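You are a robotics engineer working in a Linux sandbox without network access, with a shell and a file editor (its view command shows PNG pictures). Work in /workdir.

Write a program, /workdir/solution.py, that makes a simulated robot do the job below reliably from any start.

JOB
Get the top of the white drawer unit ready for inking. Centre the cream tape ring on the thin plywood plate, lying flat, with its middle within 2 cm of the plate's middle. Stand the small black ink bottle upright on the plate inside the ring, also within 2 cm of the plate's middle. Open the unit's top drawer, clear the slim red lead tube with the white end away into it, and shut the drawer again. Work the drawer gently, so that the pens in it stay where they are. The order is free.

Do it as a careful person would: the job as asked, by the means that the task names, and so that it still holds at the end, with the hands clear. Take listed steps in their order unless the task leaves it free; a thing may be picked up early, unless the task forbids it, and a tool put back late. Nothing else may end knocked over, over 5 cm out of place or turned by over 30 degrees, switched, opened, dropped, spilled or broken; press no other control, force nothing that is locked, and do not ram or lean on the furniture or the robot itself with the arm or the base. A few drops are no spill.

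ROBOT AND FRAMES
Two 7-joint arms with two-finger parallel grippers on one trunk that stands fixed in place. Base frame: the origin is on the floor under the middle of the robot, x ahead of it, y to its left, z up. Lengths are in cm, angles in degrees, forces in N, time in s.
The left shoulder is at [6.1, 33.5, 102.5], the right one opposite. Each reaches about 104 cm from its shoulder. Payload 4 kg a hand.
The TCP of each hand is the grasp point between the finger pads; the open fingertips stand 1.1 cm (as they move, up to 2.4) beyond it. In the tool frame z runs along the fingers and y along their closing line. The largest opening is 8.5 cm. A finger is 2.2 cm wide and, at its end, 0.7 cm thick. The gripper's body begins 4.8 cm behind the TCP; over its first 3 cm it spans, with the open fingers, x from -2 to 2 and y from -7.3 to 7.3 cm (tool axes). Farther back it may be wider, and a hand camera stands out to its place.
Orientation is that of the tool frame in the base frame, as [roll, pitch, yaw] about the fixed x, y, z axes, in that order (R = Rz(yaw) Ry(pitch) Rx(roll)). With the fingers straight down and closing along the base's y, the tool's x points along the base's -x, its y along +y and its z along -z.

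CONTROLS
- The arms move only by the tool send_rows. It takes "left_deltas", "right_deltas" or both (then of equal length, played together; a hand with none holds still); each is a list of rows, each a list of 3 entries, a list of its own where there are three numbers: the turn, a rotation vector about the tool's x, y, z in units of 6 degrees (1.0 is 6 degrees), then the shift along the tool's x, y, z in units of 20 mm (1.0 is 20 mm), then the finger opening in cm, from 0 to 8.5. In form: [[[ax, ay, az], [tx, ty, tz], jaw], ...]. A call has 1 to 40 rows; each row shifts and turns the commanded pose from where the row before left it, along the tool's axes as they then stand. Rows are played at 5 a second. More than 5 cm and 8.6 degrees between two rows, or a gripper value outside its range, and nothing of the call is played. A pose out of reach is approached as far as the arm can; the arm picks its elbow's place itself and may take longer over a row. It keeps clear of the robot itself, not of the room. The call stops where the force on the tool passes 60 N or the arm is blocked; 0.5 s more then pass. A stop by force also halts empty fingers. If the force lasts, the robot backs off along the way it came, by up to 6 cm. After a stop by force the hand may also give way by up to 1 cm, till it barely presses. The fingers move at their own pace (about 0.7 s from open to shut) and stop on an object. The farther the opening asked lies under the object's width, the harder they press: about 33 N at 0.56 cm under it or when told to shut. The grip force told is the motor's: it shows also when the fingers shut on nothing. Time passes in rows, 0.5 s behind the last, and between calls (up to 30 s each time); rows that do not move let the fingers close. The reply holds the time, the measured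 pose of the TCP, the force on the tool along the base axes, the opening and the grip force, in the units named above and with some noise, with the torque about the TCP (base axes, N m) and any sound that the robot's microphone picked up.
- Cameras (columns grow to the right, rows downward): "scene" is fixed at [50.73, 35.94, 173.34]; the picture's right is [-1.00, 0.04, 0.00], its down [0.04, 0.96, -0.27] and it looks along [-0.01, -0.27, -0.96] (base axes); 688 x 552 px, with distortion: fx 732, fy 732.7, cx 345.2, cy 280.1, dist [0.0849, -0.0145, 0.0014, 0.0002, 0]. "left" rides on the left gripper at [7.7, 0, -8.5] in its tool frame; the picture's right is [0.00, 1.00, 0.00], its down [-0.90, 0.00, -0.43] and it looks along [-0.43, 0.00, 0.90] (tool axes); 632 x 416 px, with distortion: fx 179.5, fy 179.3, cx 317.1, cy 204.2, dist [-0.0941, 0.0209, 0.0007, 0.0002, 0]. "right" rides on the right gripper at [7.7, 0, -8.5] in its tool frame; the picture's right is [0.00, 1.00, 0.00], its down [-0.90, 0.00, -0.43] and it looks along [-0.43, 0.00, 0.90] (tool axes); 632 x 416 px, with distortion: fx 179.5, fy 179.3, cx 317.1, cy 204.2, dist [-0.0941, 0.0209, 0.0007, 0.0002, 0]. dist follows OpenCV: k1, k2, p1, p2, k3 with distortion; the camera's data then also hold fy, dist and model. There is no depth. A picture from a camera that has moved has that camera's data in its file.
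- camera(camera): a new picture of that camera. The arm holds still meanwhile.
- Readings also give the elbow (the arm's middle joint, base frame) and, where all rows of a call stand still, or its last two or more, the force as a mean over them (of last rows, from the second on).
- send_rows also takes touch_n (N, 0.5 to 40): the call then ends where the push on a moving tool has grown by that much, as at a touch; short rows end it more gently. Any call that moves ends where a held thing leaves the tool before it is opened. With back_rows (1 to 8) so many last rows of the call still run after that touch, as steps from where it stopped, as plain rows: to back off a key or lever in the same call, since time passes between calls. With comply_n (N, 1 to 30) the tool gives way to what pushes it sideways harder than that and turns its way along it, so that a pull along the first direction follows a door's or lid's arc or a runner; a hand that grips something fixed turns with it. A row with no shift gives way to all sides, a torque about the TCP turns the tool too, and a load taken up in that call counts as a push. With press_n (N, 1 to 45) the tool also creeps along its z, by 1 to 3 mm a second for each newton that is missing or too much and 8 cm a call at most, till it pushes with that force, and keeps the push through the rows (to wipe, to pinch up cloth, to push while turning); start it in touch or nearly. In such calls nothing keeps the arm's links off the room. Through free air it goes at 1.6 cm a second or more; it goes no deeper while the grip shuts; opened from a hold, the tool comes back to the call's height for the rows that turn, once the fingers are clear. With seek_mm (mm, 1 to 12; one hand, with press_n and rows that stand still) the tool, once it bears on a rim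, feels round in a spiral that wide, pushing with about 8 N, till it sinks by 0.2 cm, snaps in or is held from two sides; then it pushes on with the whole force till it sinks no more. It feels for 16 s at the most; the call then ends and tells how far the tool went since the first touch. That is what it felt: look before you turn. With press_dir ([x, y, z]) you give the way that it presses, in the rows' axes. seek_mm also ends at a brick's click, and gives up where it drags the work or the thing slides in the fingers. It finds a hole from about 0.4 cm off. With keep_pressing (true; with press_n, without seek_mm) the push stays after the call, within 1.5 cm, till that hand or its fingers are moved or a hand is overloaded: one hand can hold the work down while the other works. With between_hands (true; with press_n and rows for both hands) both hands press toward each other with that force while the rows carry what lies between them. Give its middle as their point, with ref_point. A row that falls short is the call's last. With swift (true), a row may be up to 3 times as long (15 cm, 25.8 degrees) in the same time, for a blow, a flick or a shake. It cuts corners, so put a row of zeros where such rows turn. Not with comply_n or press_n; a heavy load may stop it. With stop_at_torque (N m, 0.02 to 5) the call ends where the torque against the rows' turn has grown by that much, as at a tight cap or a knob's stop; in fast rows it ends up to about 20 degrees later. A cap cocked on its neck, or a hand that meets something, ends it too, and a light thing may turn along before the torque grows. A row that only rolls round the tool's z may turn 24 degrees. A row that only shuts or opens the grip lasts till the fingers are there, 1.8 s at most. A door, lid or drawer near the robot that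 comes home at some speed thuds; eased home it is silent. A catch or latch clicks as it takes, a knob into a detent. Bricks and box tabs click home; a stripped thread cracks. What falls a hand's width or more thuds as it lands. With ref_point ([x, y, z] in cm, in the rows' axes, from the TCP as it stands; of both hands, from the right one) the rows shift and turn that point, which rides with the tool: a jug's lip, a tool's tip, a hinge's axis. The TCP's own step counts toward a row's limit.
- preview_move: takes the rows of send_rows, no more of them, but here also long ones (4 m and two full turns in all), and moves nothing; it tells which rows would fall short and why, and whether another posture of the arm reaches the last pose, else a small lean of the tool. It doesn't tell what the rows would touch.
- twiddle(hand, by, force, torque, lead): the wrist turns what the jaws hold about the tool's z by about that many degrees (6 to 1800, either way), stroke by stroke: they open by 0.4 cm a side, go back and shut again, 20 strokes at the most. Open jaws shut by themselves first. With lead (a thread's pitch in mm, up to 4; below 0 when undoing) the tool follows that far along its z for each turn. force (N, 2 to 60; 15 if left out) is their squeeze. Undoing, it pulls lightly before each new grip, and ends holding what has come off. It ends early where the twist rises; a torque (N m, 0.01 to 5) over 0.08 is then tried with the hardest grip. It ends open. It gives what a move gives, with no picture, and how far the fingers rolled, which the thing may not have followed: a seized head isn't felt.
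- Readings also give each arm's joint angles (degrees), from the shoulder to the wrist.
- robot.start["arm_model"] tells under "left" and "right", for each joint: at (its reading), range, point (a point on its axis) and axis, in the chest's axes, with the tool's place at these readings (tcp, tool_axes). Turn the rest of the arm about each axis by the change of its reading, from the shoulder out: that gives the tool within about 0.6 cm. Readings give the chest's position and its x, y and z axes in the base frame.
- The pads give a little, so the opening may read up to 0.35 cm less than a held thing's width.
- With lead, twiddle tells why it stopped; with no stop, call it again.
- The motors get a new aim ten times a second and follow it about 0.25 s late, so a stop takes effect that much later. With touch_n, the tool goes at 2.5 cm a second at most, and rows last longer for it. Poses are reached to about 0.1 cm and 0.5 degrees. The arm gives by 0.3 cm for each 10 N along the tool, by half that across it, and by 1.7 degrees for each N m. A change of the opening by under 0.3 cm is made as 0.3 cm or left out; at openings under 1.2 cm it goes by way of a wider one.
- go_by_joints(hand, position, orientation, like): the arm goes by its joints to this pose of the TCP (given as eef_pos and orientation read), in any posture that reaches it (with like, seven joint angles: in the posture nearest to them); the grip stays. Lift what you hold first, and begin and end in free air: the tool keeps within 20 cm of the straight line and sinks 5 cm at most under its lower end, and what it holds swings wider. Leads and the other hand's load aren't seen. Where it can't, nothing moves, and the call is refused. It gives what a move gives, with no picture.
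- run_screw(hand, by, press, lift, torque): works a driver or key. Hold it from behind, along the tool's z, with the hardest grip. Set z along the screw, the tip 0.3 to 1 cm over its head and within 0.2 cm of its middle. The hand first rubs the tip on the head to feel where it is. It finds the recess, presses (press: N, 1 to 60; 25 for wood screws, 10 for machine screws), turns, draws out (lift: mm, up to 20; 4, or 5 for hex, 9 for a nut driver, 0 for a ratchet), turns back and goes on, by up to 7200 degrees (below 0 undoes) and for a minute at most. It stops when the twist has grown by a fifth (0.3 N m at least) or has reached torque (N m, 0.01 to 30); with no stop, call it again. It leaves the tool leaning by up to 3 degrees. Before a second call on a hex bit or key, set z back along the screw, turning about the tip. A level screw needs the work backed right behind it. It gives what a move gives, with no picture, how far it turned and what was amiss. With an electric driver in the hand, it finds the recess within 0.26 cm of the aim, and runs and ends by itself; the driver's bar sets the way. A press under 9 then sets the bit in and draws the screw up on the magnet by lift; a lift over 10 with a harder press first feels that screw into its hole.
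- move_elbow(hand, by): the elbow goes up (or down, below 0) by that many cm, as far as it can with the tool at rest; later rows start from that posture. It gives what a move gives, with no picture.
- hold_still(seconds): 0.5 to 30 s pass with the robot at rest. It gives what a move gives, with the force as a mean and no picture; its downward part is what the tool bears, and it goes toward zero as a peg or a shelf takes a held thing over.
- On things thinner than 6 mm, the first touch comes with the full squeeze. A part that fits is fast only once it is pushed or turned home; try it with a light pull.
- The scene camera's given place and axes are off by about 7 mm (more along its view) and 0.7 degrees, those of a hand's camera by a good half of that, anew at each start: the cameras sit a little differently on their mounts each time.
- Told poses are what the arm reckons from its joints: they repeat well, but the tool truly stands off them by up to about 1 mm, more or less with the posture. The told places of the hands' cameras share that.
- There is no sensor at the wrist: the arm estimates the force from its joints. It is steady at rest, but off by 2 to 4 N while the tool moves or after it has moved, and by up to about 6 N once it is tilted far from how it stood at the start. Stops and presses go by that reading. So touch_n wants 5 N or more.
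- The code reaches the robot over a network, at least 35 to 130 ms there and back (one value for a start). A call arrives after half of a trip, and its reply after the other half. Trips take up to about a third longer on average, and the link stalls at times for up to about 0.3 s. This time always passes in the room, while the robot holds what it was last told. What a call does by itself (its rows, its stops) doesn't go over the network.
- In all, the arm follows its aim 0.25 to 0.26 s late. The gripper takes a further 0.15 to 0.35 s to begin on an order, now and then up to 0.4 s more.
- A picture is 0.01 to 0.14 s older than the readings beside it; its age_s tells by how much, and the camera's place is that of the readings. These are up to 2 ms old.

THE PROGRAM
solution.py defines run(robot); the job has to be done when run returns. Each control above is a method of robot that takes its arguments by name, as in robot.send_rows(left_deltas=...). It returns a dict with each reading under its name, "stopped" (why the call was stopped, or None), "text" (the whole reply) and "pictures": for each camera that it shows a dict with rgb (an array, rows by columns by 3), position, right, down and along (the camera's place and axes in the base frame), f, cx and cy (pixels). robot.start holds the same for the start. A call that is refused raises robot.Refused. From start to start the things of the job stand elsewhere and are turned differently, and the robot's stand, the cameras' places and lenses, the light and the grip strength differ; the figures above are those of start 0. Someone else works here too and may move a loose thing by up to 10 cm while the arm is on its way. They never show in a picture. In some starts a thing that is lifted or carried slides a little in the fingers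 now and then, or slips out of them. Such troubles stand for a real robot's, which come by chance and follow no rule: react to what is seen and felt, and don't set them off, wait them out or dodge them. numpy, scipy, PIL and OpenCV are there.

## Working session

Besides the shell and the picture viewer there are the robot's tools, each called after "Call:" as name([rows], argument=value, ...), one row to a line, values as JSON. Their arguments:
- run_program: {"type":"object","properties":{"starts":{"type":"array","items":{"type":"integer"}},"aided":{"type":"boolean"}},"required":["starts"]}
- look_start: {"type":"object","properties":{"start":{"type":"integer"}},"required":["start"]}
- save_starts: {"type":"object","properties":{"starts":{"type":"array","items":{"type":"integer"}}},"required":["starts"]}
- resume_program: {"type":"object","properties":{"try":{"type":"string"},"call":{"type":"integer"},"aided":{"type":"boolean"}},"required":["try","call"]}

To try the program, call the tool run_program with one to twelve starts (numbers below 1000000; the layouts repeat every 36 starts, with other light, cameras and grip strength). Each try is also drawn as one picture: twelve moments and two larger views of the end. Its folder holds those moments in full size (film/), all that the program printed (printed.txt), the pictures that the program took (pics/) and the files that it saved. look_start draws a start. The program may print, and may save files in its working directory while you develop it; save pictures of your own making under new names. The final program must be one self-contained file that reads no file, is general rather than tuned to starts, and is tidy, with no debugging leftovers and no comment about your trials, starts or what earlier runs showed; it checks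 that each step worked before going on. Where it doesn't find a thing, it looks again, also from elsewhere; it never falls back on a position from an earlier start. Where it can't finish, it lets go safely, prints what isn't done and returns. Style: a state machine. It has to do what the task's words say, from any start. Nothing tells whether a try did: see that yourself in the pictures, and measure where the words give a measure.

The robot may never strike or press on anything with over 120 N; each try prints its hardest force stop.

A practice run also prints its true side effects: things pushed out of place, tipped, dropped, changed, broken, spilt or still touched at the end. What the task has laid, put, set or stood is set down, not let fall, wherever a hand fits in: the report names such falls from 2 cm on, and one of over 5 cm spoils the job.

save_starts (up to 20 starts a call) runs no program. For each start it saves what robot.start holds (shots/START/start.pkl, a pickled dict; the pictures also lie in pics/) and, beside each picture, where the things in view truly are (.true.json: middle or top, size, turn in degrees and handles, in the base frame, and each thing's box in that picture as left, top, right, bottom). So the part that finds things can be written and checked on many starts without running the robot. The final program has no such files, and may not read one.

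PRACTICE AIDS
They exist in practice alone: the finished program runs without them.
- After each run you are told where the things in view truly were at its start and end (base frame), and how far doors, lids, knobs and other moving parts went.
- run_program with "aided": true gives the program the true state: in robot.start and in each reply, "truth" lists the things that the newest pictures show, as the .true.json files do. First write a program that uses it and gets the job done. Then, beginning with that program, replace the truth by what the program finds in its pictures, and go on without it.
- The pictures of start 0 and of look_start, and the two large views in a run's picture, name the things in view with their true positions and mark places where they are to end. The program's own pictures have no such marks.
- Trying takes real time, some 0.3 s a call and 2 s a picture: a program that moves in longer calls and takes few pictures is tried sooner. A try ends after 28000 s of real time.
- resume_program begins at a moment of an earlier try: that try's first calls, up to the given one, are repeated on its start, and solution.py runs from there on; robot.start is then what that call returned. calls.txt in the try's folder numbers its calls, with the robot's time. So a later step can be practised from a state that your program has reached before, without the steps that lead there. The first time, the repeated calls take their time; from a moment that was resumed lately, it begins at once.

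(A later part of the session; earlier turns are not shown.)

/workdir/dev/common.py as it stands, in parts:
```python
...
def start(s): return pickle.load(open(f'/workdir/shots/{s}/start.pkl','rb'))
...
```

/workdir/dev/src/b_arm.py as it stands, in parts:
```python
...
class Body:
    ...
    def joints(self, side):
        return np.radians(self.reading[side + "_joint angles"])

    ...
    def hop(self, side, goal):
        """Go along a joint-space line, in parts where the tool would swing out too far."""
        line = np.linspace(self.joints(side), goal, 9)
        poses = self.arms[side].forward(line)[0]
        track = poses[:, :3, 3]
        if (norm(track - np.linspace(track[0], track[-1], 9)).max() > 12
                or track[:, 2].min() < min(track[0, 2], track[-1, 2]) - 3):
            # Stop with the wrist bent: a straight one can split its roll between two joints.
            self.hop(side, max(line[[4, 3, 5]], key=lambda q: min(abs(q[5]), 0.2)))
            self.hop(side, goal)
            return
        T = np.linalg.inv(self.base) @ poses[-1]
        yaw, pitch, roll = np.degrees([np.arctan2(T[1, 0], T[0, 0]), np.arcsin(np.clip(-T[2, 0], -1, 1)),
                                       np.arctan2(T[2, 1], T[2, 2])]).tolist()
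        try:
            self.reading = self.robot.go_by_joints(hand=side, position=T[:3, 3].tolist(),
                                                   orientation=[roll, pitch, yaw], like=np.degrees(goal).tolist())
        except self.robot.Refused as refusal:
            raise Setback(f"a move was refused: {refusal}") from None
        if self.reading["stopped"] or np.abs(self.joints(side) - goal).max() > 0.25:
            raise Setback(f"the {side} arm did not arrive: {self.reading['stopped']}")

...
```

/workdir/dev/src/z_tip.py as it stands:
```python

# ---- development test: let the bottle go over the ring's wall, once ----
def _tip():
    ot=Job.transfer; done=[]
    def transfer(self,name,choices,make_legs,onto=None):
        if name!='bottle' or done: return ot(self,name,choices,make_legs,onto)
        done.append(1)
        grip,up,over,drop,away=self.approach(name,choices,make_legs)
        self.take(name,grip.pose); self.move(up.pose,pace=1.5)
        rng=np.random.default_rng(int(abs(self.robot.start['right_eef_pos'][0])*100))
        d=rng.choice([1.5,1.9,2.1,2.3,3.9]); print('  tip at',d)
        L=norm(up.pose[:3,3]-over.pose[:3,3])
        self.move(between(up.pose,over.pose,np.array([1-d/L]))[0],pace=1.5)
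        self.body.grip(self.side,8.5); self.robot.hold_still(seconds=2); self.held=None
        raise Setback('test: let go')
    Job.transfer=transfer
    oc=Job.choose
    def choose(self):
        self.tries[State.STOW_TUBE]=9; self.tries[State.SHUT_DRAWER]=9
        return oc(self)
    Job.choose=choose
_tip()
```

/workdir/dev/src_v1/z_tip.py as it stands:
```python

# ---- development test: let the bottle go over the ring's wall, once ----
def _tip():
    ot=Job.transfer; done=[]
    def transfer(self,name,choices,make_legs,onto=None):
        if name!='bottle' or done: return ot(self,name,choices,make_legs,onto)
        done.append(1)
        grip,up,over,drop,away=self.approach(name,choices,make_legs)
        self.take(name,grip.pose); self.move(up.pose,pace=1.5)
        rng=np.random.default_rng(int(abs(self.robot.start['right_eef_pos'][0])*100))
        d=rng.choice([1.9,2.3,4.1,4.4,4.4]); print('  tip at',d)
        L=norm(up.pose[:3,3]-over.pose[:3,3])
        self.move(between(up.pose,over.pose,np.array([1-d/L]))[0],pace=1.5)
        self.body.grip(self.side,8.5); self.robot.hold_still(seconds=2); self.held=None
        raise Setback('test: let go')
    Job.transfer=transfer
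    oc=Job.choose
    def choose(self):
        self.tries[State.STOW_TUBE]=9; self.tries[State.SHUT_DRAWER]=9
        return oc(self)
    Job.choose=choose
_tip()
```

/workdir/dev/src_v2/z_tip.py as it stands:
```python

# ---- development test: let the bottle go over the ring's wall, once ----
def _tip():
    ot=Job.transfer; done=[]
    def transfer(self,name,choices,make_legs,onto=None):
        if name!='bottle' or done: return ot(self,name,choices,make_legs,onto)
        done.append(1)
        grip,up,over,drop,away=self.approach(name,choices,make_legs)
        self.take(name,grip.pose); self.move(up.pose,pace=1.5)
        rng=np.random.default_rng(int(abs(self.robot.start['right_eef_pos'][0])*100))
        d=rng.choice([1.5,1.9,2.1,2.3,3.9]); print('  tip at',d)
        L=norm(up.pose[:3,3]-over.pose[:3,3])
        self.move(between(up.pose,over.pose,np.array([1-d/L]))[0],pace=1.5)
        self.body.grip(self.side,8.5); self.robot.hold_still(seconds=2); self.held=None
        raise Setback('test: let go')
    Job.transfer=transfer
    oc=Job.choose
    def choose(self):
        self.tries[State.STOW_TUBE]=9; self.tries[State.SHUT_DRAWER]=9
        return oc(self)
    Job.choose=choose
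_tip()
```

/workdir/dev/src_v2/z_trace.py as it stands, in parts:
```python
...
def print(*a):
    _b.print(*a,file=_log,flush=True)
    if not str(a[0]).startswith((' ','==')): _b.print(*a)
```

View /workdir/runs/034_start730/film.png

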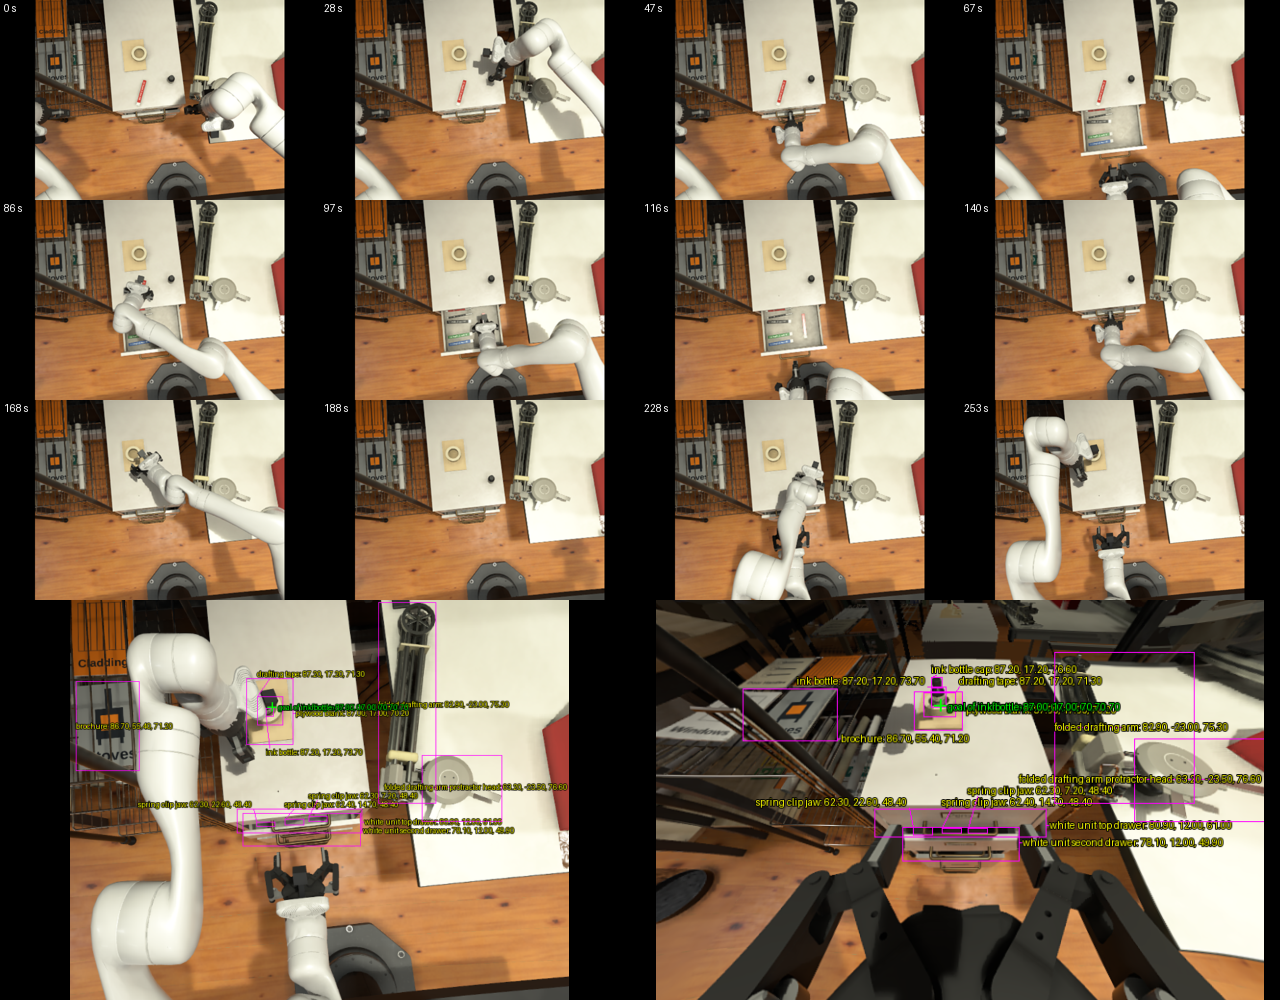

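```bash
cd /workdir; sed -n 520,600p solution.py; cat dev/build.sh; ls dev dev/src
```

```text
        if self.reading["stopped"] or np.abs(self.joints(side) - goal).max() > 0.25:
            raise Setback(f"the {side} arm did not arrive: {self.reading['stopped']}")

    def route(self, side, goal, solids, mind_other_arm):
        arm = self.arms[side]
        other_centres, other_radii = self.spheres(other(side))

        def gaps_at(q):
            centres, radii = arm.spheres(q, self.gap(side))
            elbow_up = (120 - arm.swivel(q)) / 10
            gaps = np.c_[arm.gaps_to(solids, centres, radii), elbow_up]
            return np.c_[gaps, sphere_gap(centres, radii, other_centres, other_radii) - 2] if mind_other_arm else gaps

        return find_route(arm, self.joints(side), goal, gaps_at, self.rng)

    def travel(self, side, postures, solids):
        """Bring the arm to the first of the postures, with the other arm clear of them all."""
        route = self.route(side, postures[0], solids, mind_other_arm=False)
        if route is None:
            raise Setback(f"no clear way for the {side} arm")
        swept = np.vstack([joint_line(a, b, 0.15) for a, b in zip(route, route[1:])] + [postures[::2]])
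        centres, radii = self.arms[side].spheres(swept, FULL_GAP)
        if sphere_gap(centres, radii, *self.spheres(other(side))).min() < 3:
            self.park(other(side), solids, centres.reshape(-1, 3), np.tile(radii, len(centres)))
        for goal in route[1:]:
            self.hop(side, goal)

    def park(self, side, solids, busy_centres, busy_radii):
        """Fold the arm up somewhere clear of the busy space."""
        arm, now = self.arms[side], self.joints(side)
        q = np.array([arm.folded(swing, lean, bend, np.degrees(now[6]))
                      for swing in range(-150, 151, 15) for lean in (0, -20) for bend in (125, 100, 75)])
        centres, radii = arm.spheres(q, FULL_GAP)
        apart = np.array([sphere_gap(each, radii, busy_centres, busy_radii) for each in centres])
        cost = np.abs(q - now).max(axis=1) + 0.15 * np.maximum(15 - apart, 0)
        fit = np.flatnonzero((arm.gaps_to(solids, centres, radii).min(axis=1) > 2) & (apart > 4))
        for index in fit[np.argsort(cost[fit])][:3]:
            route = self.route(side, q[index], solids, mind_other_arm=True)
            if route:
                for goal in route[1:]:
                    self.hop(side, goal)
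                return
        raise Setback(f"the {side} arm cannot get out of the way")


def other(side):
    return SIDES[1 - SIDES.index(side)]


def sphere_gap(centres, radii, other_centres, other_radii):
    """The least gap between each set of spheres in a stack and another set."""
    return (norm(centres[..., None, :] - other_centres) - radii[:, None] - other_radii).min(axis=(-1, -2))


# -------------------------------------------------------------------------------- pictures

class View:
    """One picture, its camera's pose and the parts of it that the robot itself hides."""

    def __init__(self, camera, picture, body):
        self.camera = camera
        self.rgb = picture["rgb"].astype(np.float32)
        self.size = np.array(self.rgb.shape[1::-1])
        self.focal = np.array([picture["f"], picture.get("fy", picture["f"])])
        self.middle = np.array([picture["cx"], picture["cy"]])
        self.dist = np.array(picture.get("dist", [0] * 5), float)
        self.told = pose(picture["position"])
        self.told[:3, :3] = np.transpose([picture["right"], picture["down"], picture["along"]])
        self.pose = body.base @ self.told
        self.open_hand = camera in SIDES and body.gap(camera) > FULL_GAP - 0.1
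        self.on_tool = np.linalg.inv(body.tcp(camera)) @ self.pose if camera in SIDES else None
        logs = np.log(self.rgb + 8)
        logs[self.hidden_pixels(body)] = np.nan
        self.logs, self.white, self.top_colour = logs, logs.min(axis=2), np.zeros(3)

    @property
    def eye(self):
        return self.pose[:3, 3]

    def rays(self, pixels):
        """Unit rays in the camera's axes."""
#!/bin/bash
cd /workdir/dev/src
case $1 in
tip) cat a_head.py b_arm.py c_vision.py d_job.py z_trace.py z_dump.py z_tip.py > /workdir/solution.py;;
trace) cat a_head.py b_arm.py c_vision.py d_job.py z_trace.py z_dump.py > /workdir/solution.py;;
final) cat a_head.py b_arm.py c_vision.py d_job.py > /workdir/solution.py;;
esac
dev:
build.sh
common.py
env.py
feas.py
feas2.py
final_020.py
final_031.py
hand.py
hand2.py
hand3.py
iktest.py
kin0.py
m.png
m180.png
m605.png
m7.png
m_left0.jpg
m_left1.jpg
m_left2.jpg
m_right0.jpg
m_right1.jpg
m_right2.jpg
m_scene0.jpg
m_scene1.jpg
m_scene2.jpg
mkviews.py
mock.py
mont.py
probe_base.py
rack1.png
rack2.png
replay.py
room.py
rt.py
src
src_v1
src_v2
sw.py
t.py
ta.py
tab.py
tb.py
td.py
tf.py
tf2.py
tf3.py
tf4.py
tf5.py
tg.py
th.py
tk.py
tk2.py
tk3.py
tk4.py
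tm.py
tq.py
tq2.py
tr.py
tri1.py
tri2.py
ts.py
tu.py
tv.py
tx.py
tx_new.txt
tx_old.txt
ty.py
vt.py

dev/src:
a_head.py
b_arm.py
c_vision.py
d_job.py
z_aided.py
z_dump.py
z_hop.py
z_left.py
z_pens.py
z_tip.py
z_trace.py
```

```bash
cd /workdir/dev; cat src/z_trace.py; cat src/z_hop.py; ./build.sh trace
```

```text
# ---- development trace ----
import time as _time
def _trace():
    op=Job.plan
    def plan(self,*a):
        t=_time.process_time(); p=op(self,*a)
        print('  plan',p.arm.side,[np.round(c,1).tolist() if not isinstance(c,bool) else c for c in p.choice],'cost %.1f'%p.cost,'q',np.degrees(p.postures[0]).round().astype(int).tolist(),'cpu %.1f'%(_time.process_time()-t)); return p
    Job.plan=plan
    osend=Body.send
    def send(self,side,rows,**k):
        s=osend(self,side,rows,**k); r=self.reading
        print('    t%.0f'%r['clock'],side[0],len(rows),k or '',self.tcp(side)[:3,3].round(2).tolist(),'F',r[side+'_force'],'gap',r[side+'_finger_gap'],r[side+'_finger_force'],(s or '')[:75],[l for l in r['text'].split('\n') if 'sound' in l or 'heard' in l] or ''); return s
    Body.send=send
    oh=Body.hop
    def hop(self,side,goal):
        q=self.joints(side); oh(self,side,goal)
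        print('    t%.0f hop'%self.reading['clock'],side,np.degrees(goal-q).round().astype(int).tolist(),'err %.1f'%np.degrees(np.abs(goal-self.joints(side)).max()))
    Body.hop=hop
    for s in State:
        f=getattr(Job,s.name.lower(),None)
        if f and s is not State.CHOOSE:
            def g(self,f=f,s=s):
                print('==',s.name); self.now=s.name; return f(self)
            setattr(Job,s.name.lower(),g)
_trace()

import builtins as _b
_log=open('log.txt','w')
def print(*a):
    _b.print(*a,file=_log,flush=True)
    if not str(a[0]).startswith((' ','==')): _b.print(*a)

# ---- development probe of go_by_joints ----
import pickle
def run(robot):
    J=Job(robot); body=J.body; J.find_unit(); rng=np.random.default_rng(1); out=[]
    solids=J.free_solids()
    for side in SIDES:
        arm=body.arms[side]; oc,orr=body.spheres(other(side))
        def gap_at(q):
            c,r=arm.spheres(q,8.5); return np.minimum(arm.gap_to(solids,c,r),sphere_gap(c,r,oc,orr)-2)
        for k in range(220):
            a=body.joints(side)
            for _ in range(3000):
                g=a+np.radians(rng.uniform(-35,35,7))
                if arm.joint_room(g)<6: continue
                gp=gap_at(joint_line(a,g))
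                if gp[-1]<3 or gp.min()<min(2,gp[0]-0.2): continue
                tr=arm.forward(np.linspace(a,g,9))[0][:,:3,3]
                if norm(tr-np.linspace(tr[0],tr[-1],9)).max()>12 or tr[:,2].min()<min(tr[0,2],tr[-1,2])-3: continue
                break
            else: break
            T=np.linalg.inv(body.base)@arm.forward(g)[0][0]
            yaw, pitch, roll = np.degrees([np.arctan2(T[1, 0], T[0, 0]), np.arcsin(np.clip(-T[2, 0], -1, 1)),np.arctan2(T[2, 1], T[2, 2])]).tolist()
            try: body.reading=robot.go_by_joints(hand=side,position=T[:3,3].tolist(),orientation=[roll,pitch,yaw],like=np.degrees(g).tolist()); why=body.reading['stopped']
            except robot.Refused as e: why='refused '+str(e)
            out.append((side,a,g,body.joints(side),why,body.joints(other(side))))
            pickle.dump(out,open('hops.pkl','wb'))
```

Call:
run_program(starts=[730])

```text
start 730: the program ran to its end; ended at 278 s after 119 calls; force stops 0; side effects: none; picture: runs/035_start730/film.png
truly, at the start (base frame, cm): drafting tape middle [87.0, 14.2, 71.3], turned -90.0 degrees; plywood blank middle [87.0, 17.0, 70.2], turned 0.0 degrees; ink bottle middle [72.0, 0.0, 73.3], turned -90.0 degrees; white unit top drawer middle [80.3, 12.0, 61.0], slid to 0.6 (shut 0.0, open 38.0); lead tube middle [67.4, 15.2, 70.4], turned 159.0 degrees; folded drafting arm protractor head middle [63.2, -23.5, 76.6], turned to -0.0 degrees (shut -45.0, open 45.0); ink bottle cap middle [72.0, 0.0, 76.2], turned -90.0 degrees; brochure middle [86.7, 55.4, 71.2], turned -90.0 degrees; folded drafting arm middle [82.9, -23.0, 75.3], turned -103.0 degrees; brochure middle [86.6, 73.1, 71.2], turned -93.0 degrees; casement catalogue middle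 [63.1, -50.4, 85.8], turned -91.0 degrees
truly, at the end (base frame, cm): drafting tape middle [87.3, 17.2, 71.3], turned -82.0 degrees; plywood blank middle [87.0, 17.0, 70.2], turned 0.0 degrees; ink bottle middle [87.4, 17.3, 73.7], turned -75.0 degrees; white unit top drawer middle [80.9, 12.0, 61.0], slid to 0.0 (shut 0.0, open 38.0); ink bottle cap middle [87.4, 17.3, 76.6], turned -75.0 degrees; spring clip jaw middle [62.4, 14.7, 48.4], turned to -0.0 degrees (shut 0.0, open 24.0); spring clip jaw middle [62.3, 7.2, 48.4], turned to -0.0 degrees (shut 0.0, open 24.0); folded drafting arm protractor head middle [63.2, -23.5, 76.6], turned to -0.0 degrees (shut -45.0, open 45.0); spring clip jaw middle [62.3, 22.6, 48.4], turned to -0.0 degrees (shut 0.0, open 24.0); brochure middle [86.7, 55.4, 71.2], turned -90.0 degrees; white unit second drawer middle [78.1, 12.0, 49.9], slid to 3.0 (shut 0.0, open 38.0); folded drafting arm middle [82.9, -23.0, 75.3], turned -103.0 degrees
truly, parts that move: white unit top drawer slides from 0 (shut) to 380 (open) mm: 6 at the start, -0 to 219.4 on the way, 0 at the end; folded drafting arm protractor head turns from -45 (shut) to 45 (open) degrees: -0 at the start, -0 to -0 on the way, -0 at the end; spring clip jaw turns from 0 (shut) to 24 (open) degrees: -0 at the start, -0 to -0 on the way, -0 at the end; spring clip jaw turns from 0 (shut) to 24 (open) degrees: -0 at the start, -0 to -0 on the way, -0 at the end; spring clip jaw turns from 0 (shut) to 24 (open) degrees: -0 at the start, -0 to -0 on the way, -0 at the end; white unit second drawer slides from 0 (shut) to 380 (open) mm: 30 at the start, 30 to 30 on the way, 30 at the end; white unit third drawer slides from 0 (shut) to 380 (open) mm: 0 at the start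, 0 to 0 on the way, 0 at the end; spring clip jaw turns from 0 (shut) to 24 (open) degrees: -0 at the start, -0 to -0 on the way, -0 at the end
STAND_BOTTLE: the right arm did not arrive: None
The job is done.
```

```bash
cd /workdir; dev/build.sh final; grep -n -B14 -A14 "did not arrive" runs/035_start730/log.txt | cut -c1-200
```

```text
80-    t159 r 8 {'touch_n': 9} [26.87, 2.15, 72.61] F [-1.9, 0.2, -1.1] gap 8.53 0.0  
81-    t160 r 2  [26.96, 2.08, 72.72] F [-1.3, -0.1, 1.3] gap 6.85 6.8  
82-    t161 r 2  [26.87, 2.12, 73.84] F [1.4, 1.7, -2.1] gap 6.85 6.7  
83-    t163 r 3  [26.77, 4.83, 73.97] F [-1.3, -0.9, 0.3] gap 6.85 6.2  
84-  look 13 moved? False pl 0.61/0.4
85-    t165 r 7 {'touch_n': 6} [26.98, 4.85, 72.66] F [0.7, 1.7, 2.1] gap 6.85 6.4  
86-    t167 r 2  [26.87, 4.77, 72.36] F [0.6, -0.2, -1.3] gap 8.49 0.1  
87-    t169 r 10  [21.2, 1.27, 78.65] F [-0.7, 1.6, -1.1] gap 8.49 0.1  
88-  look 14 r [20, 1, 91] tr 0.0 -  stowed pl(27.2,5.0) bo*(12.3,-12.1) ri(27.6,5.3) | pl 0.94/1.0 ri 0.92/1.0 bo 0.17/0.3 tu 0.07/0.5 cpu0.8
89-== STAND_BOTTLE
90-  plan left [0, 24, False, 7.0] cost 3.2 q [11, 53, -30, 77, 42, 36, -29] cpu 0.3
91-    t180 hop right [-17, -75, 57, 60, -112, 21, -7] err 2.2
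92-    t181 hop right [-1, -3, 2, 1, 1, 3, 2] err 0.8
93-    t182 hop right [-4, -1, 0, 0, 2, 3, 2] err 2.1
94:STAND_BOTTLE: the right arm did not arrive: None
95-== RECOVER
96-  look 15 r [-51, -81, 117] tr 0.0 -  stowed pl*(27.2,5.0) bo*(12.3,-12.1) ri*(27.6,5.3) | pl 0.10/0.0 ri 0.10/0.0 bo 0.10/0.0 tu 0.00/0.0 cpu0.2
97-== SURVEY
98-  plan right [75, 18] cost 2.2 q [16, 65, -13, 30, -3, 74, 55] cpu 0.0
99-    t189 hop right [32, 4, -29, 1, 5, 10, 14] err 1.0
100-    t190 hop right [6, 3, -4, -3, 0, 1, 6] err 1.4
101-    t191 hop right [3, 3, 0, -3, 0, 0, 5] err 1.8
102-    t196 hop right [19, 56, -8, -65, -9, -16, 86] err 2.7
103-  look 16 r [16, -9, 99] tr 0.0 -  stowed pl(27.2,5.0) bo(12.3,-12.1) ri(27.6,5.3) | pl 1.01/1.0 ri 1.08/1.0 bo 0.97/1.0 tu 0.09/0.5 cpu0.7
104-  plan right [0, 55] cost 1.7 q [58, 52, -15, 98, 94, 60, -141] cpu 0.0
105-    t202 hop right [15, -5, 0, 24, 33, -5, -69] err 0.3
106-    t209 hop right [28, -9, 1, 44, 61, -10, -126] err 1.0
107-  look 17 r [-13, 0, 96] tr 0.5 H  stowed pl(27.2,5.0) bo(12.3,-12.1) ri(27.6,5.3) | pl 0.97/1.0 ri 1.01/1.0 bo 1.06/0.9 tu 0.08/0.5 cpu0.8
108-  fit 2 0.85 [12.2, -11.9, -1.9, 70.0, 1.2]
```

```bash
cd /workdir; sed -n 70,84p runs/035_start730/calls.txt; cat > /workdir/dev/probe_hop.py <<'E'


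def run(robot):
    print({k: v for k, v in robot.start.items() if k.startswith("right") or k == "text"})
E
cat dev/src/z_dump.py | head -40
```

```text
70 165.3 s send_rows
71 166.8 s send_rows
72 169.4 s send_rows
73 169.6 s camera
74 179.9 s go_by_joints
75 180.8 s go_by_joints
76 181.9 s go_by_joints
77 185.4 s go_by_joints
78 185.5 s camera
79 188.6 s go_by_joints
80 189.7 s go_by_joints
81 190.8 s go_by_joints
82 195.9 s go_by_joints
83 196.0 s camera
84 201.8 s go_by_joints


# ---- development dump: pictures, readings and (where given) errors against the truth ----
import pickle as _pickle
_NM={'drafting tape':'ring','plywood blank':'plate','ink bottle':'bottle','lead tube':'tube'}
def _truth(B,truth):
    T={}
    for t in truth or []:
        if t['name']=='white unit top drawer': T['travel']=t['now']
        if t['name'] in _NM and 'centre' in t:
            p=apply(B,[t['centre']])[0]
            if abs(p[1])>19 or p[2]>85 or (t['name']=='lead tube' and p[2]<68 and p[1]>4): continue
            T[_NM[t['name']]]=np.r_[p[:2],t['yaw']+bearing(B[:,0]),t['foot_top_z'][0],t['tilt']]
    return T
def _dump():
    n=[0]
    def picture(self,camera):
        r=self.robot.camera(camera=camera); n[0]+=1; self.last=r.get('truth')
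        pic=dict(r['pictures'][camera]); pic['rgb']=cv2.imencode('.png',pic['rgb'])[1]
        _pickle.dump(dict(pic=pic,truth=self.last,side=camera,reading={k:v for k,v in self.body.reading.items() if k not in('pictures','truth','text')},things={k:tuple(v) for k,v in self.scene.things.items()},travel=self.scene.travel,state=self.now,held=self.held),open(f'look_{n[0]:02d}.pkl','wb'))
        return View(camera,r['pictures'][camera],self.body)
    Job.picture=picture
    notes=[]
    osight=Scene.sight
    def sight(self,view,name):
        s=osight(self,view,name); notes.append('%s %.2f/%.1f'%(name[:2],s.score,s.share)); return s
    Scene.sight=sight
    olook=Job.look
    def look(self):
        notes.clear(); t=_time.process_time(); seen=olook(self); S=self.scene; T=_truth(self.body.base,self.last); out=[]
        for k,v in S.things.items():
            e=''
            if k in T:
                d=v.xy-T[k][:2]
                if k=='tube': d=np.array([abs(d@direction(T[k][2]))-0.65,d@direction(T[k][2]+90)])
                e=' e%.2f'%norm(d)+('!!' if norm(d)>0.5 else '')
            out.append('%s%s(%.1f,%.1f%s)%s'%(k[:2],'*'*(k not in seen),*v.xy,',%.0f'%v.yaw if k=='tube' else ',%.0f,%.1f,L%.0f'%v[2:5] if v.askew else '',e))
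        print('  look',n[0],self.side[0],self.view.eye.round().astype(int).tolist(),'tr',None if S.travel is None else round(S.travel,2),'H' if 'handle' in seen else '-','(%.2f)'%T['travel'] if 'travel' in T else '','stowed'*S.stowed,' '.join(out),'|',' '.join(notes),'cpu%.1f'%(_time.process_time()-t))
        return seen
    Job.look=look
```

```bash
cd /workdir; cp dev/probe_hop.py solution.py
```

```text
(no output)
```

Call:
resume_program(try="035_start730", call=77)

```text
start 730: the program ran to its end; ended at 185 s after 0 calls; force stops 0; side effects: none; picture: runs/036_start730/film.png
truly, at the start (base frame, cm): drafting tape middle [87.0, 14.2, 71.3], turned -90.0 degrees; plywood blank middle [87.0, 17.0, 70.2], turned 0.0 degrees; ink bottle middle [72.0, 0.0, 73.3], turned -90.0 degrees; white unit top drawer middle [80.3, 12.0, 61.0], slid to 0.6 (shut 0.0, open 38.0); lead tube middle [67.4, 15.2, 70.4], turned 159.0 degrees; folded drafting arm protractor head middle [63.2, -23.5, 76.6], turned to -0.0 degrees (shut -45.0, open 45.0); ink bottle cap middle [72.0, 0.0, 76.2], turned -90.0 degrees; brochure middle [86.7, 55.4, 71.2], turned -90.0 degrees; folded drafting arm middle [82.9, -23.0, 75.3], turned -103.0 degrees; brochure middle [86.6, 73.1, 71.2], turned -93.0 degrees; casement catalogue middle [63.1, -50.4, 85.8], turned -91.0 degrees
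truly, at the end (base frame, cm): drafting tape middle [87.3, 17.2, 71.3], turned -82.0 degrees; plywood blank middle [87.0, 17.0, 70.2], turned 0.0 degrees; ink bottle middle [72.0, 0.0, 73.3], turned -90.0 degrees; white unit top drawer middle [80.9, 12.0, 61.0], slid to 0.0 (shut 0.0, open 38.0); lead tube middle [72.6, 5.5, 59.2], turned 180.0 degrees
truly, parts that move: white unit top drawer slides from 0 (shut) to 380 (open) mm: 6 at the start, -0 to 219.4 on the way, 0 at the end; folded drafting arm protractor head turns from -45 (shut) to 45 (open) degrees: -0 at the start, -0 to -0 on the way, -0 at the end; spring clip jaw turns from 0 (shut) to 24 (open) degrees: -0 at the start, -0 to -0 on the way, -0 at the end; spring clip jaw turns from 0 (shut) to 24 (open) degrees: -0 at the start, -0 to -0 on the way, -0 at the end; spring clip jaw turns from 0 (shut) to 24 (open) degrees: -0 at the start, -0 to -0 on the way, -0 at the end; white unit second drawer slides from 0 (shut) to 380 (open) mm: 30 at the start, 30 to 30 on the way, 30 at the end; white unit third drawer slides from 0 (shut) to 380 (open) mm: 0 at the start, 0 to 0 on the way, 0 at the end
{'text': 'clock: 185.4\nleft_eef_pos: [32.87, 48.35, 108.14]\nleft_orientation: [-179.8, 0.1, 169.3]\nleft_force: [0.2, 1.6, -2.2]\nleft_moment: [-0.28, -0.12, 0.11]\nleft_finger_gap: 8.53\nleft_finger_force: 0.0\nleft_joint angles: [-26.3, -0.1, 3.9, 100.1, -0.2, 80.0, -139.1]\nleft_elbow: [5.79, 33.49, 144.61]\nright_eef_pos: [14.1, -62.86, 108.18]\nright_orientation: [-179.9, 0.1, -129.1]\nright_force: [-0.2, -1.1, 1.4]\nright_moment: [0.35, 0.09, 0.15]\nright_finger_gap: 8.49\nright_finger_force: 0.0\nright_joint angles: [-41.9, -1.1, 32.9, 100.9, 0.5, 80.0, -54.4]\nright_elbow: [5.19, -33.2, 144.6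]\nchest position: [0.01, 0.01, 102.48]\nchest axes: [[1.0, 0.0, 0.0], [0.0, 1.0, 0.0], [0.0, 0.0, 1.0]]', 'right_eef_pos': [14.1, -62.86, 108.18], 'right_orientation': [-179.9, 0.1, -129.1], 'right_force': [-0.2, -1.1, 1.4], 'right_moment': [0.35, 0.09, 0.15], 'right_finger_gap': 8.49, 'right_finger_force': 0.0, 'right_joint angles': [-41.9, -1.1, 32.9, 100.9, 0.5, 80.0, -54.4], 'right_elbow': [5.19, -33.2, 144.6]}
```

```bash
cd /workdir; dev/build.sh final; cmp solution.py dev/final_031.py && echo restored
```

```text
restored
```

```bash
cd /workdir/dev; python - <<'E'
import re
p='src/b_arm.py'; s=open(p).read()
old="""            # Stop with the wrist bent: a straight one can split its roll between two joints.
            self.hop(side, max(line[[4, 3, 5]], key=lambda q: min(abs(q[5]), 0.2)))
"""
new="""            # Stop with shoulder and wrist bent: a straight one can split its roll between two joints.
            self.hop(side, max(line[[4, 3, 5]], key=lambda q: min(abs(q[1]), abs(q[5]), 0.2)))
"""
assert old in s; s=s.replace(old,new)
old="for swing in range(-150, 151, 15) for lean in (0, -20) for bend in (125, 100, 75)])"
new="for swing in range(-150, 151, 15) for lean in (10, -10, -20) for bend in (125, 100, 75)])"
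assert old in s; s=s.replace(old,new)
open(p,'w').write(s)
E
./build.sh final; diff final_031.py ../solution.py; sed -n 1,200p mock.py; nproc; ls ../shots | wc -l
```

```text
508,509c508,509
<             # Stop with the wrist bent: a straight one can split its roll between two joints.
<             self.hop(side, max(line[[4, 3, 5]], key=lambda q: min(abs(q[5]), 0.2)))
---
>             # Stop with shoulder and wrist bent: a straight one can split its roll between two joints.
>             self.hop(side, max(line[[4, 3, 5]], key=lambda q: min(abs(q[1]), abs(q[5]), 0.2)))
551c551
<                       for swing in range(-150, 151, 15) for lean in (0, -20) for bend in (125, 100, 75)])
---
>                       for swing in range(-150, 151, 15) for lean in (10, -10, -20) for bend in (125, 100, 75)])
"""Kinematic mock of the robot with perfect perception: checks planning on all layouts."""
import sys,io,contextlib,time,os
os.environ['OPENBLAS_NUM_THREADS']='1'
import numpy as np
import common
src=''.join(open('/workdir/dev/'+os.environ.get('SRC','src')+'/'+f).read() for f in('a_head.py','b_arm.py','c_vision.py','d_job.py','z_trace.py','z_aided.py'))
src=src[:src.index('import builtins as _b')]+src[src.index('# ---- development stand-in'):]
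exec(compile(src,'sol','exec'))
class Mock:
    class Refused(Exception): pass
    def __init__(m,s,shake=0,seed=0):
        import glob,pickle
        m.start=dict(common.start(s) if os.path.exists(f'/workdir/shots/{s}') else pickle.load(open(glob.glob(f'/workdir/runs/*_start{s}/start.pkl')[0],'rb'))); s%=36; m.th=common.truth(s); m.start['truth']=list(m.th.values())
        m.arms={h:Arm(h,m.start) for h in SIDES}; m.q={h:np.radians(m.start[h+'_joint angles']) for h in SIDES}
        m.gap={h:8.5 for h in SIDES}; m.held=None; m.t=0; m.worst=99; m.job=None
        if shake:
            rng=np.random.default_rng(seed); R,o=common.hframe(s)
            n=rng.choice(['lead tube','ink bottle','drafting tape']); t=m.th[n]
            for _ in range(200):
                p=np.array(t['centre'])+np.r_[direction(rng.uniform(0,360))*rng.uniform(4,10),0]; u=R.T@(p-o); yaw=t['yaw']+(rng.uniform(-30,30) if n=='lead tube' else 0)
                pts=p[:2]+(np.outer(np.linspace(-6,6,7),direction(yaw)) if n=='lead tube' else np.zeros((1,2))); r={'lead tube':1,'ink bottle':1.8,'drafting tape':4}[n]
                U=(np.c_[pts,pts[:,0]*0]-o)@R
                if U[:,0].min()<3.4+r or abs(U[:,1]).max()>18-r: continue
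                sol=[solid(v['centre'],v['yaw'],np.array(v['size'][:2])/2,(0,100)) for k,v in m.th.items() if k!=n and k in('lead tube','ink bottle','drafting tape','plywood blank') and not(n=='drafting tape' and k=='plywood blank')]
                if clearance(np.c_[pts,pts[:,0]*0+70],r,sol)>0.5: t['centre']=p.tolist(); t['yaw']=yaw; print('moved',n,u.round(1),round(yaw)); break
    def reply(m,stopped=None):
        r=dict(stopped=stopped,text='',clock=m.t)
        for h in SIDES:
            T=m.arms[h].forward(m.q[h])[0][0]
            r[h+'_eef_pos']=T[:3,3].tolist(); r[h+'_orientation']=Rotation.from_matrix(T[:3,:3]).as_euler('xyz',degrees=True).tolist()
            r[h+'_joint angles']=np.degrees(m.q[h]).tolist(); r[h+'_finger_gap']=m.gap[h]; r[h+'_finger_force']=30 if m.held else 0; r[h+'_force']=[]
        return r
    def send_rows(m,left_deltas=None,right_deltas=None,**k):
        h='left' if left_deltas else 'right'; a=m.arms[h]; T=a.forward(m.q[h])[0][0]; m.t+=0.6
        for r,t,j in left_deltas or right_deltas:
            assert norm(np.array(r))*6<=8.6 and norm(np.array(t))*2<=5
            D=pose(np.array(t)*2); D[:3,:3]=Rotation.from_rotvec(np.array(r)*6,degrees=True).as_matrix(); T0=T; T=T@D; m.t+=0.2
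            m.q[h]=a.step(m.q[h][None],T,3)[0]
            if a.joint_room(m.q[h])<0: print('LIMIT!',np.degrees(m.q[h]).round())
            if m.held and j>m.gap[h]: m.held=None
            if not m.held:
                if j<m.gap[h]-0.1:
                    for n,w in(('lead tube',1.6),('ink bottle',3.2),('drafting tape',7.6),('white unit top drawer',.9)):
                        t_=m.th[n]; c=np.array(t_['handles'][0] if 'handles' in t_ else t_['centre'])
                        if norm(c-apply(T,[[0,0,1.2]])[0])<3.5 and j<w: m.held=n; j=w; t_['yaw']=bearing(T[:,1])+90
                m.gap[h]=j
            elif m.held=='white unit top drawer':
                t_=m.th[m.held]; ax=np.array(t_['axis']); ax=ax/norm(ax); d=max((T-T0)[:3,3]@ax,-t_['now']); t_['now']+=d; t_['handles']=[(t_['handles'][0]+d*ax).tolist()]
                if t_['now']<1e-9 and k.get('touch_n'): return m.reply('touch')
            else:
                t_=m.th[m.held]; M=T@np.linalg.inv(T0); c=apply(M,[t_['centre']])[0]; dz=c[2]-t_['centre'][2]
                t_['centre']=c.tolist(); t_['yaw']+=bearing(M[:,0]); t_['foot_top_z']=[z+dz for z in t_['foot_top_z']]
        if not m.held or m.held!='white unit top drawer':
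            for n in('lead tube','ink bottle','drafting tape'):
                if n!=m.held:
                    f=m.th[n]['foot_top_z']; z=min((58.8,70.0,70.4),key=lambda z:abs(z-f[0]-0.15)); m.th[n]['foot_top_z']=[z,z+f[1]-f[0]]
        return m.reply()
    def go_by_joints(m,hand,position,orientation,like):
        m.lines=getattr(m,'lines',[])+[(hand,m.q[hand],np.radians(like))]
        q=np.radians(like); m.t+=0.8+np.degrees(np.abs(q-m.q[hand]).max())/20; m.q[hand]=q; return m.reply()
    def camera(m,camera): return dict(truth=list(m.th.values()),pictures={camera:{}})
open_=open
def one(a):
    s,shake=a; buf=io.StringIO(); t=time.process_time()
    with contextlib.redirect_stdout(buf):
        m=Mock(s,shake,s+100*shake)
        try: Aided(m).run()
        except Exception as e:
            import traceback; print('CRASH',traceback.format_exc())
    o=buf.getvalue(); open_(f'/tmp/mock_{s}_{shake}.txt','w').write(o)
    L=o.split('\n'); out=[]; st=''
    for l in L:
        if l.startswith('=='): st=l[3:7]; last=None
        elif l.startswith('  plan'): last=l; out.append(st+':'+l.split()[1][0]+l[l.index('['):l.index('] cost')+1].replace(' ','').replace('False','F')) if st not in('SURV',) else out.append(l.split()[1][0]+l[l.index("["):l.index("] cost")+1].replace(" ",""))
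        elif l and not l.startswith(' '): out.append('<'+l[:70]+'>')
    return f'{s} t{m.t:.0f} cpu{time.process_time()-t:.0f} hops{o.count(" hop ")} '+' '.join(out)
if __name__=='__main__':
    from multiprocessing import Pool
    shake=int(sys.argv[1]); S=[int(x) for x in sys.argv[2:]] or range(36)
    with Pool(2) as p:
        for r in p.imap(one,[(s,shake) for s in S]): print(r[:420],flush=True)
2
97
```

```bash
cd /workdir/dev; time python mock.py 0 $(ls ../shots | sort -n) 605 > /tmp/mock_all.txt 2>&1; wc -l /tmp/mock_all.txt; grep -c "The job is done" /tmp/mock_all.txt; grep -v "<The job is done.>$" /tmp/mock_all.txt | cut -c1-300 | head; grep -E "<[A-Z_]+:" /tmp/mock_all.txt | cut -c1-420 | head; awk '{print $3}' /tmp/mock_all.txt | sort | uniq -c | sort -k2.4n | tail -5
```

```text
98 /tmp/mock_all.txt
98
      4 cpu8
     14 cpu7
     22 cpu6
     24 cpu5
     26 cpu4
real	4m36.517s
user	8m53.010s
sys	0m6.010s
```

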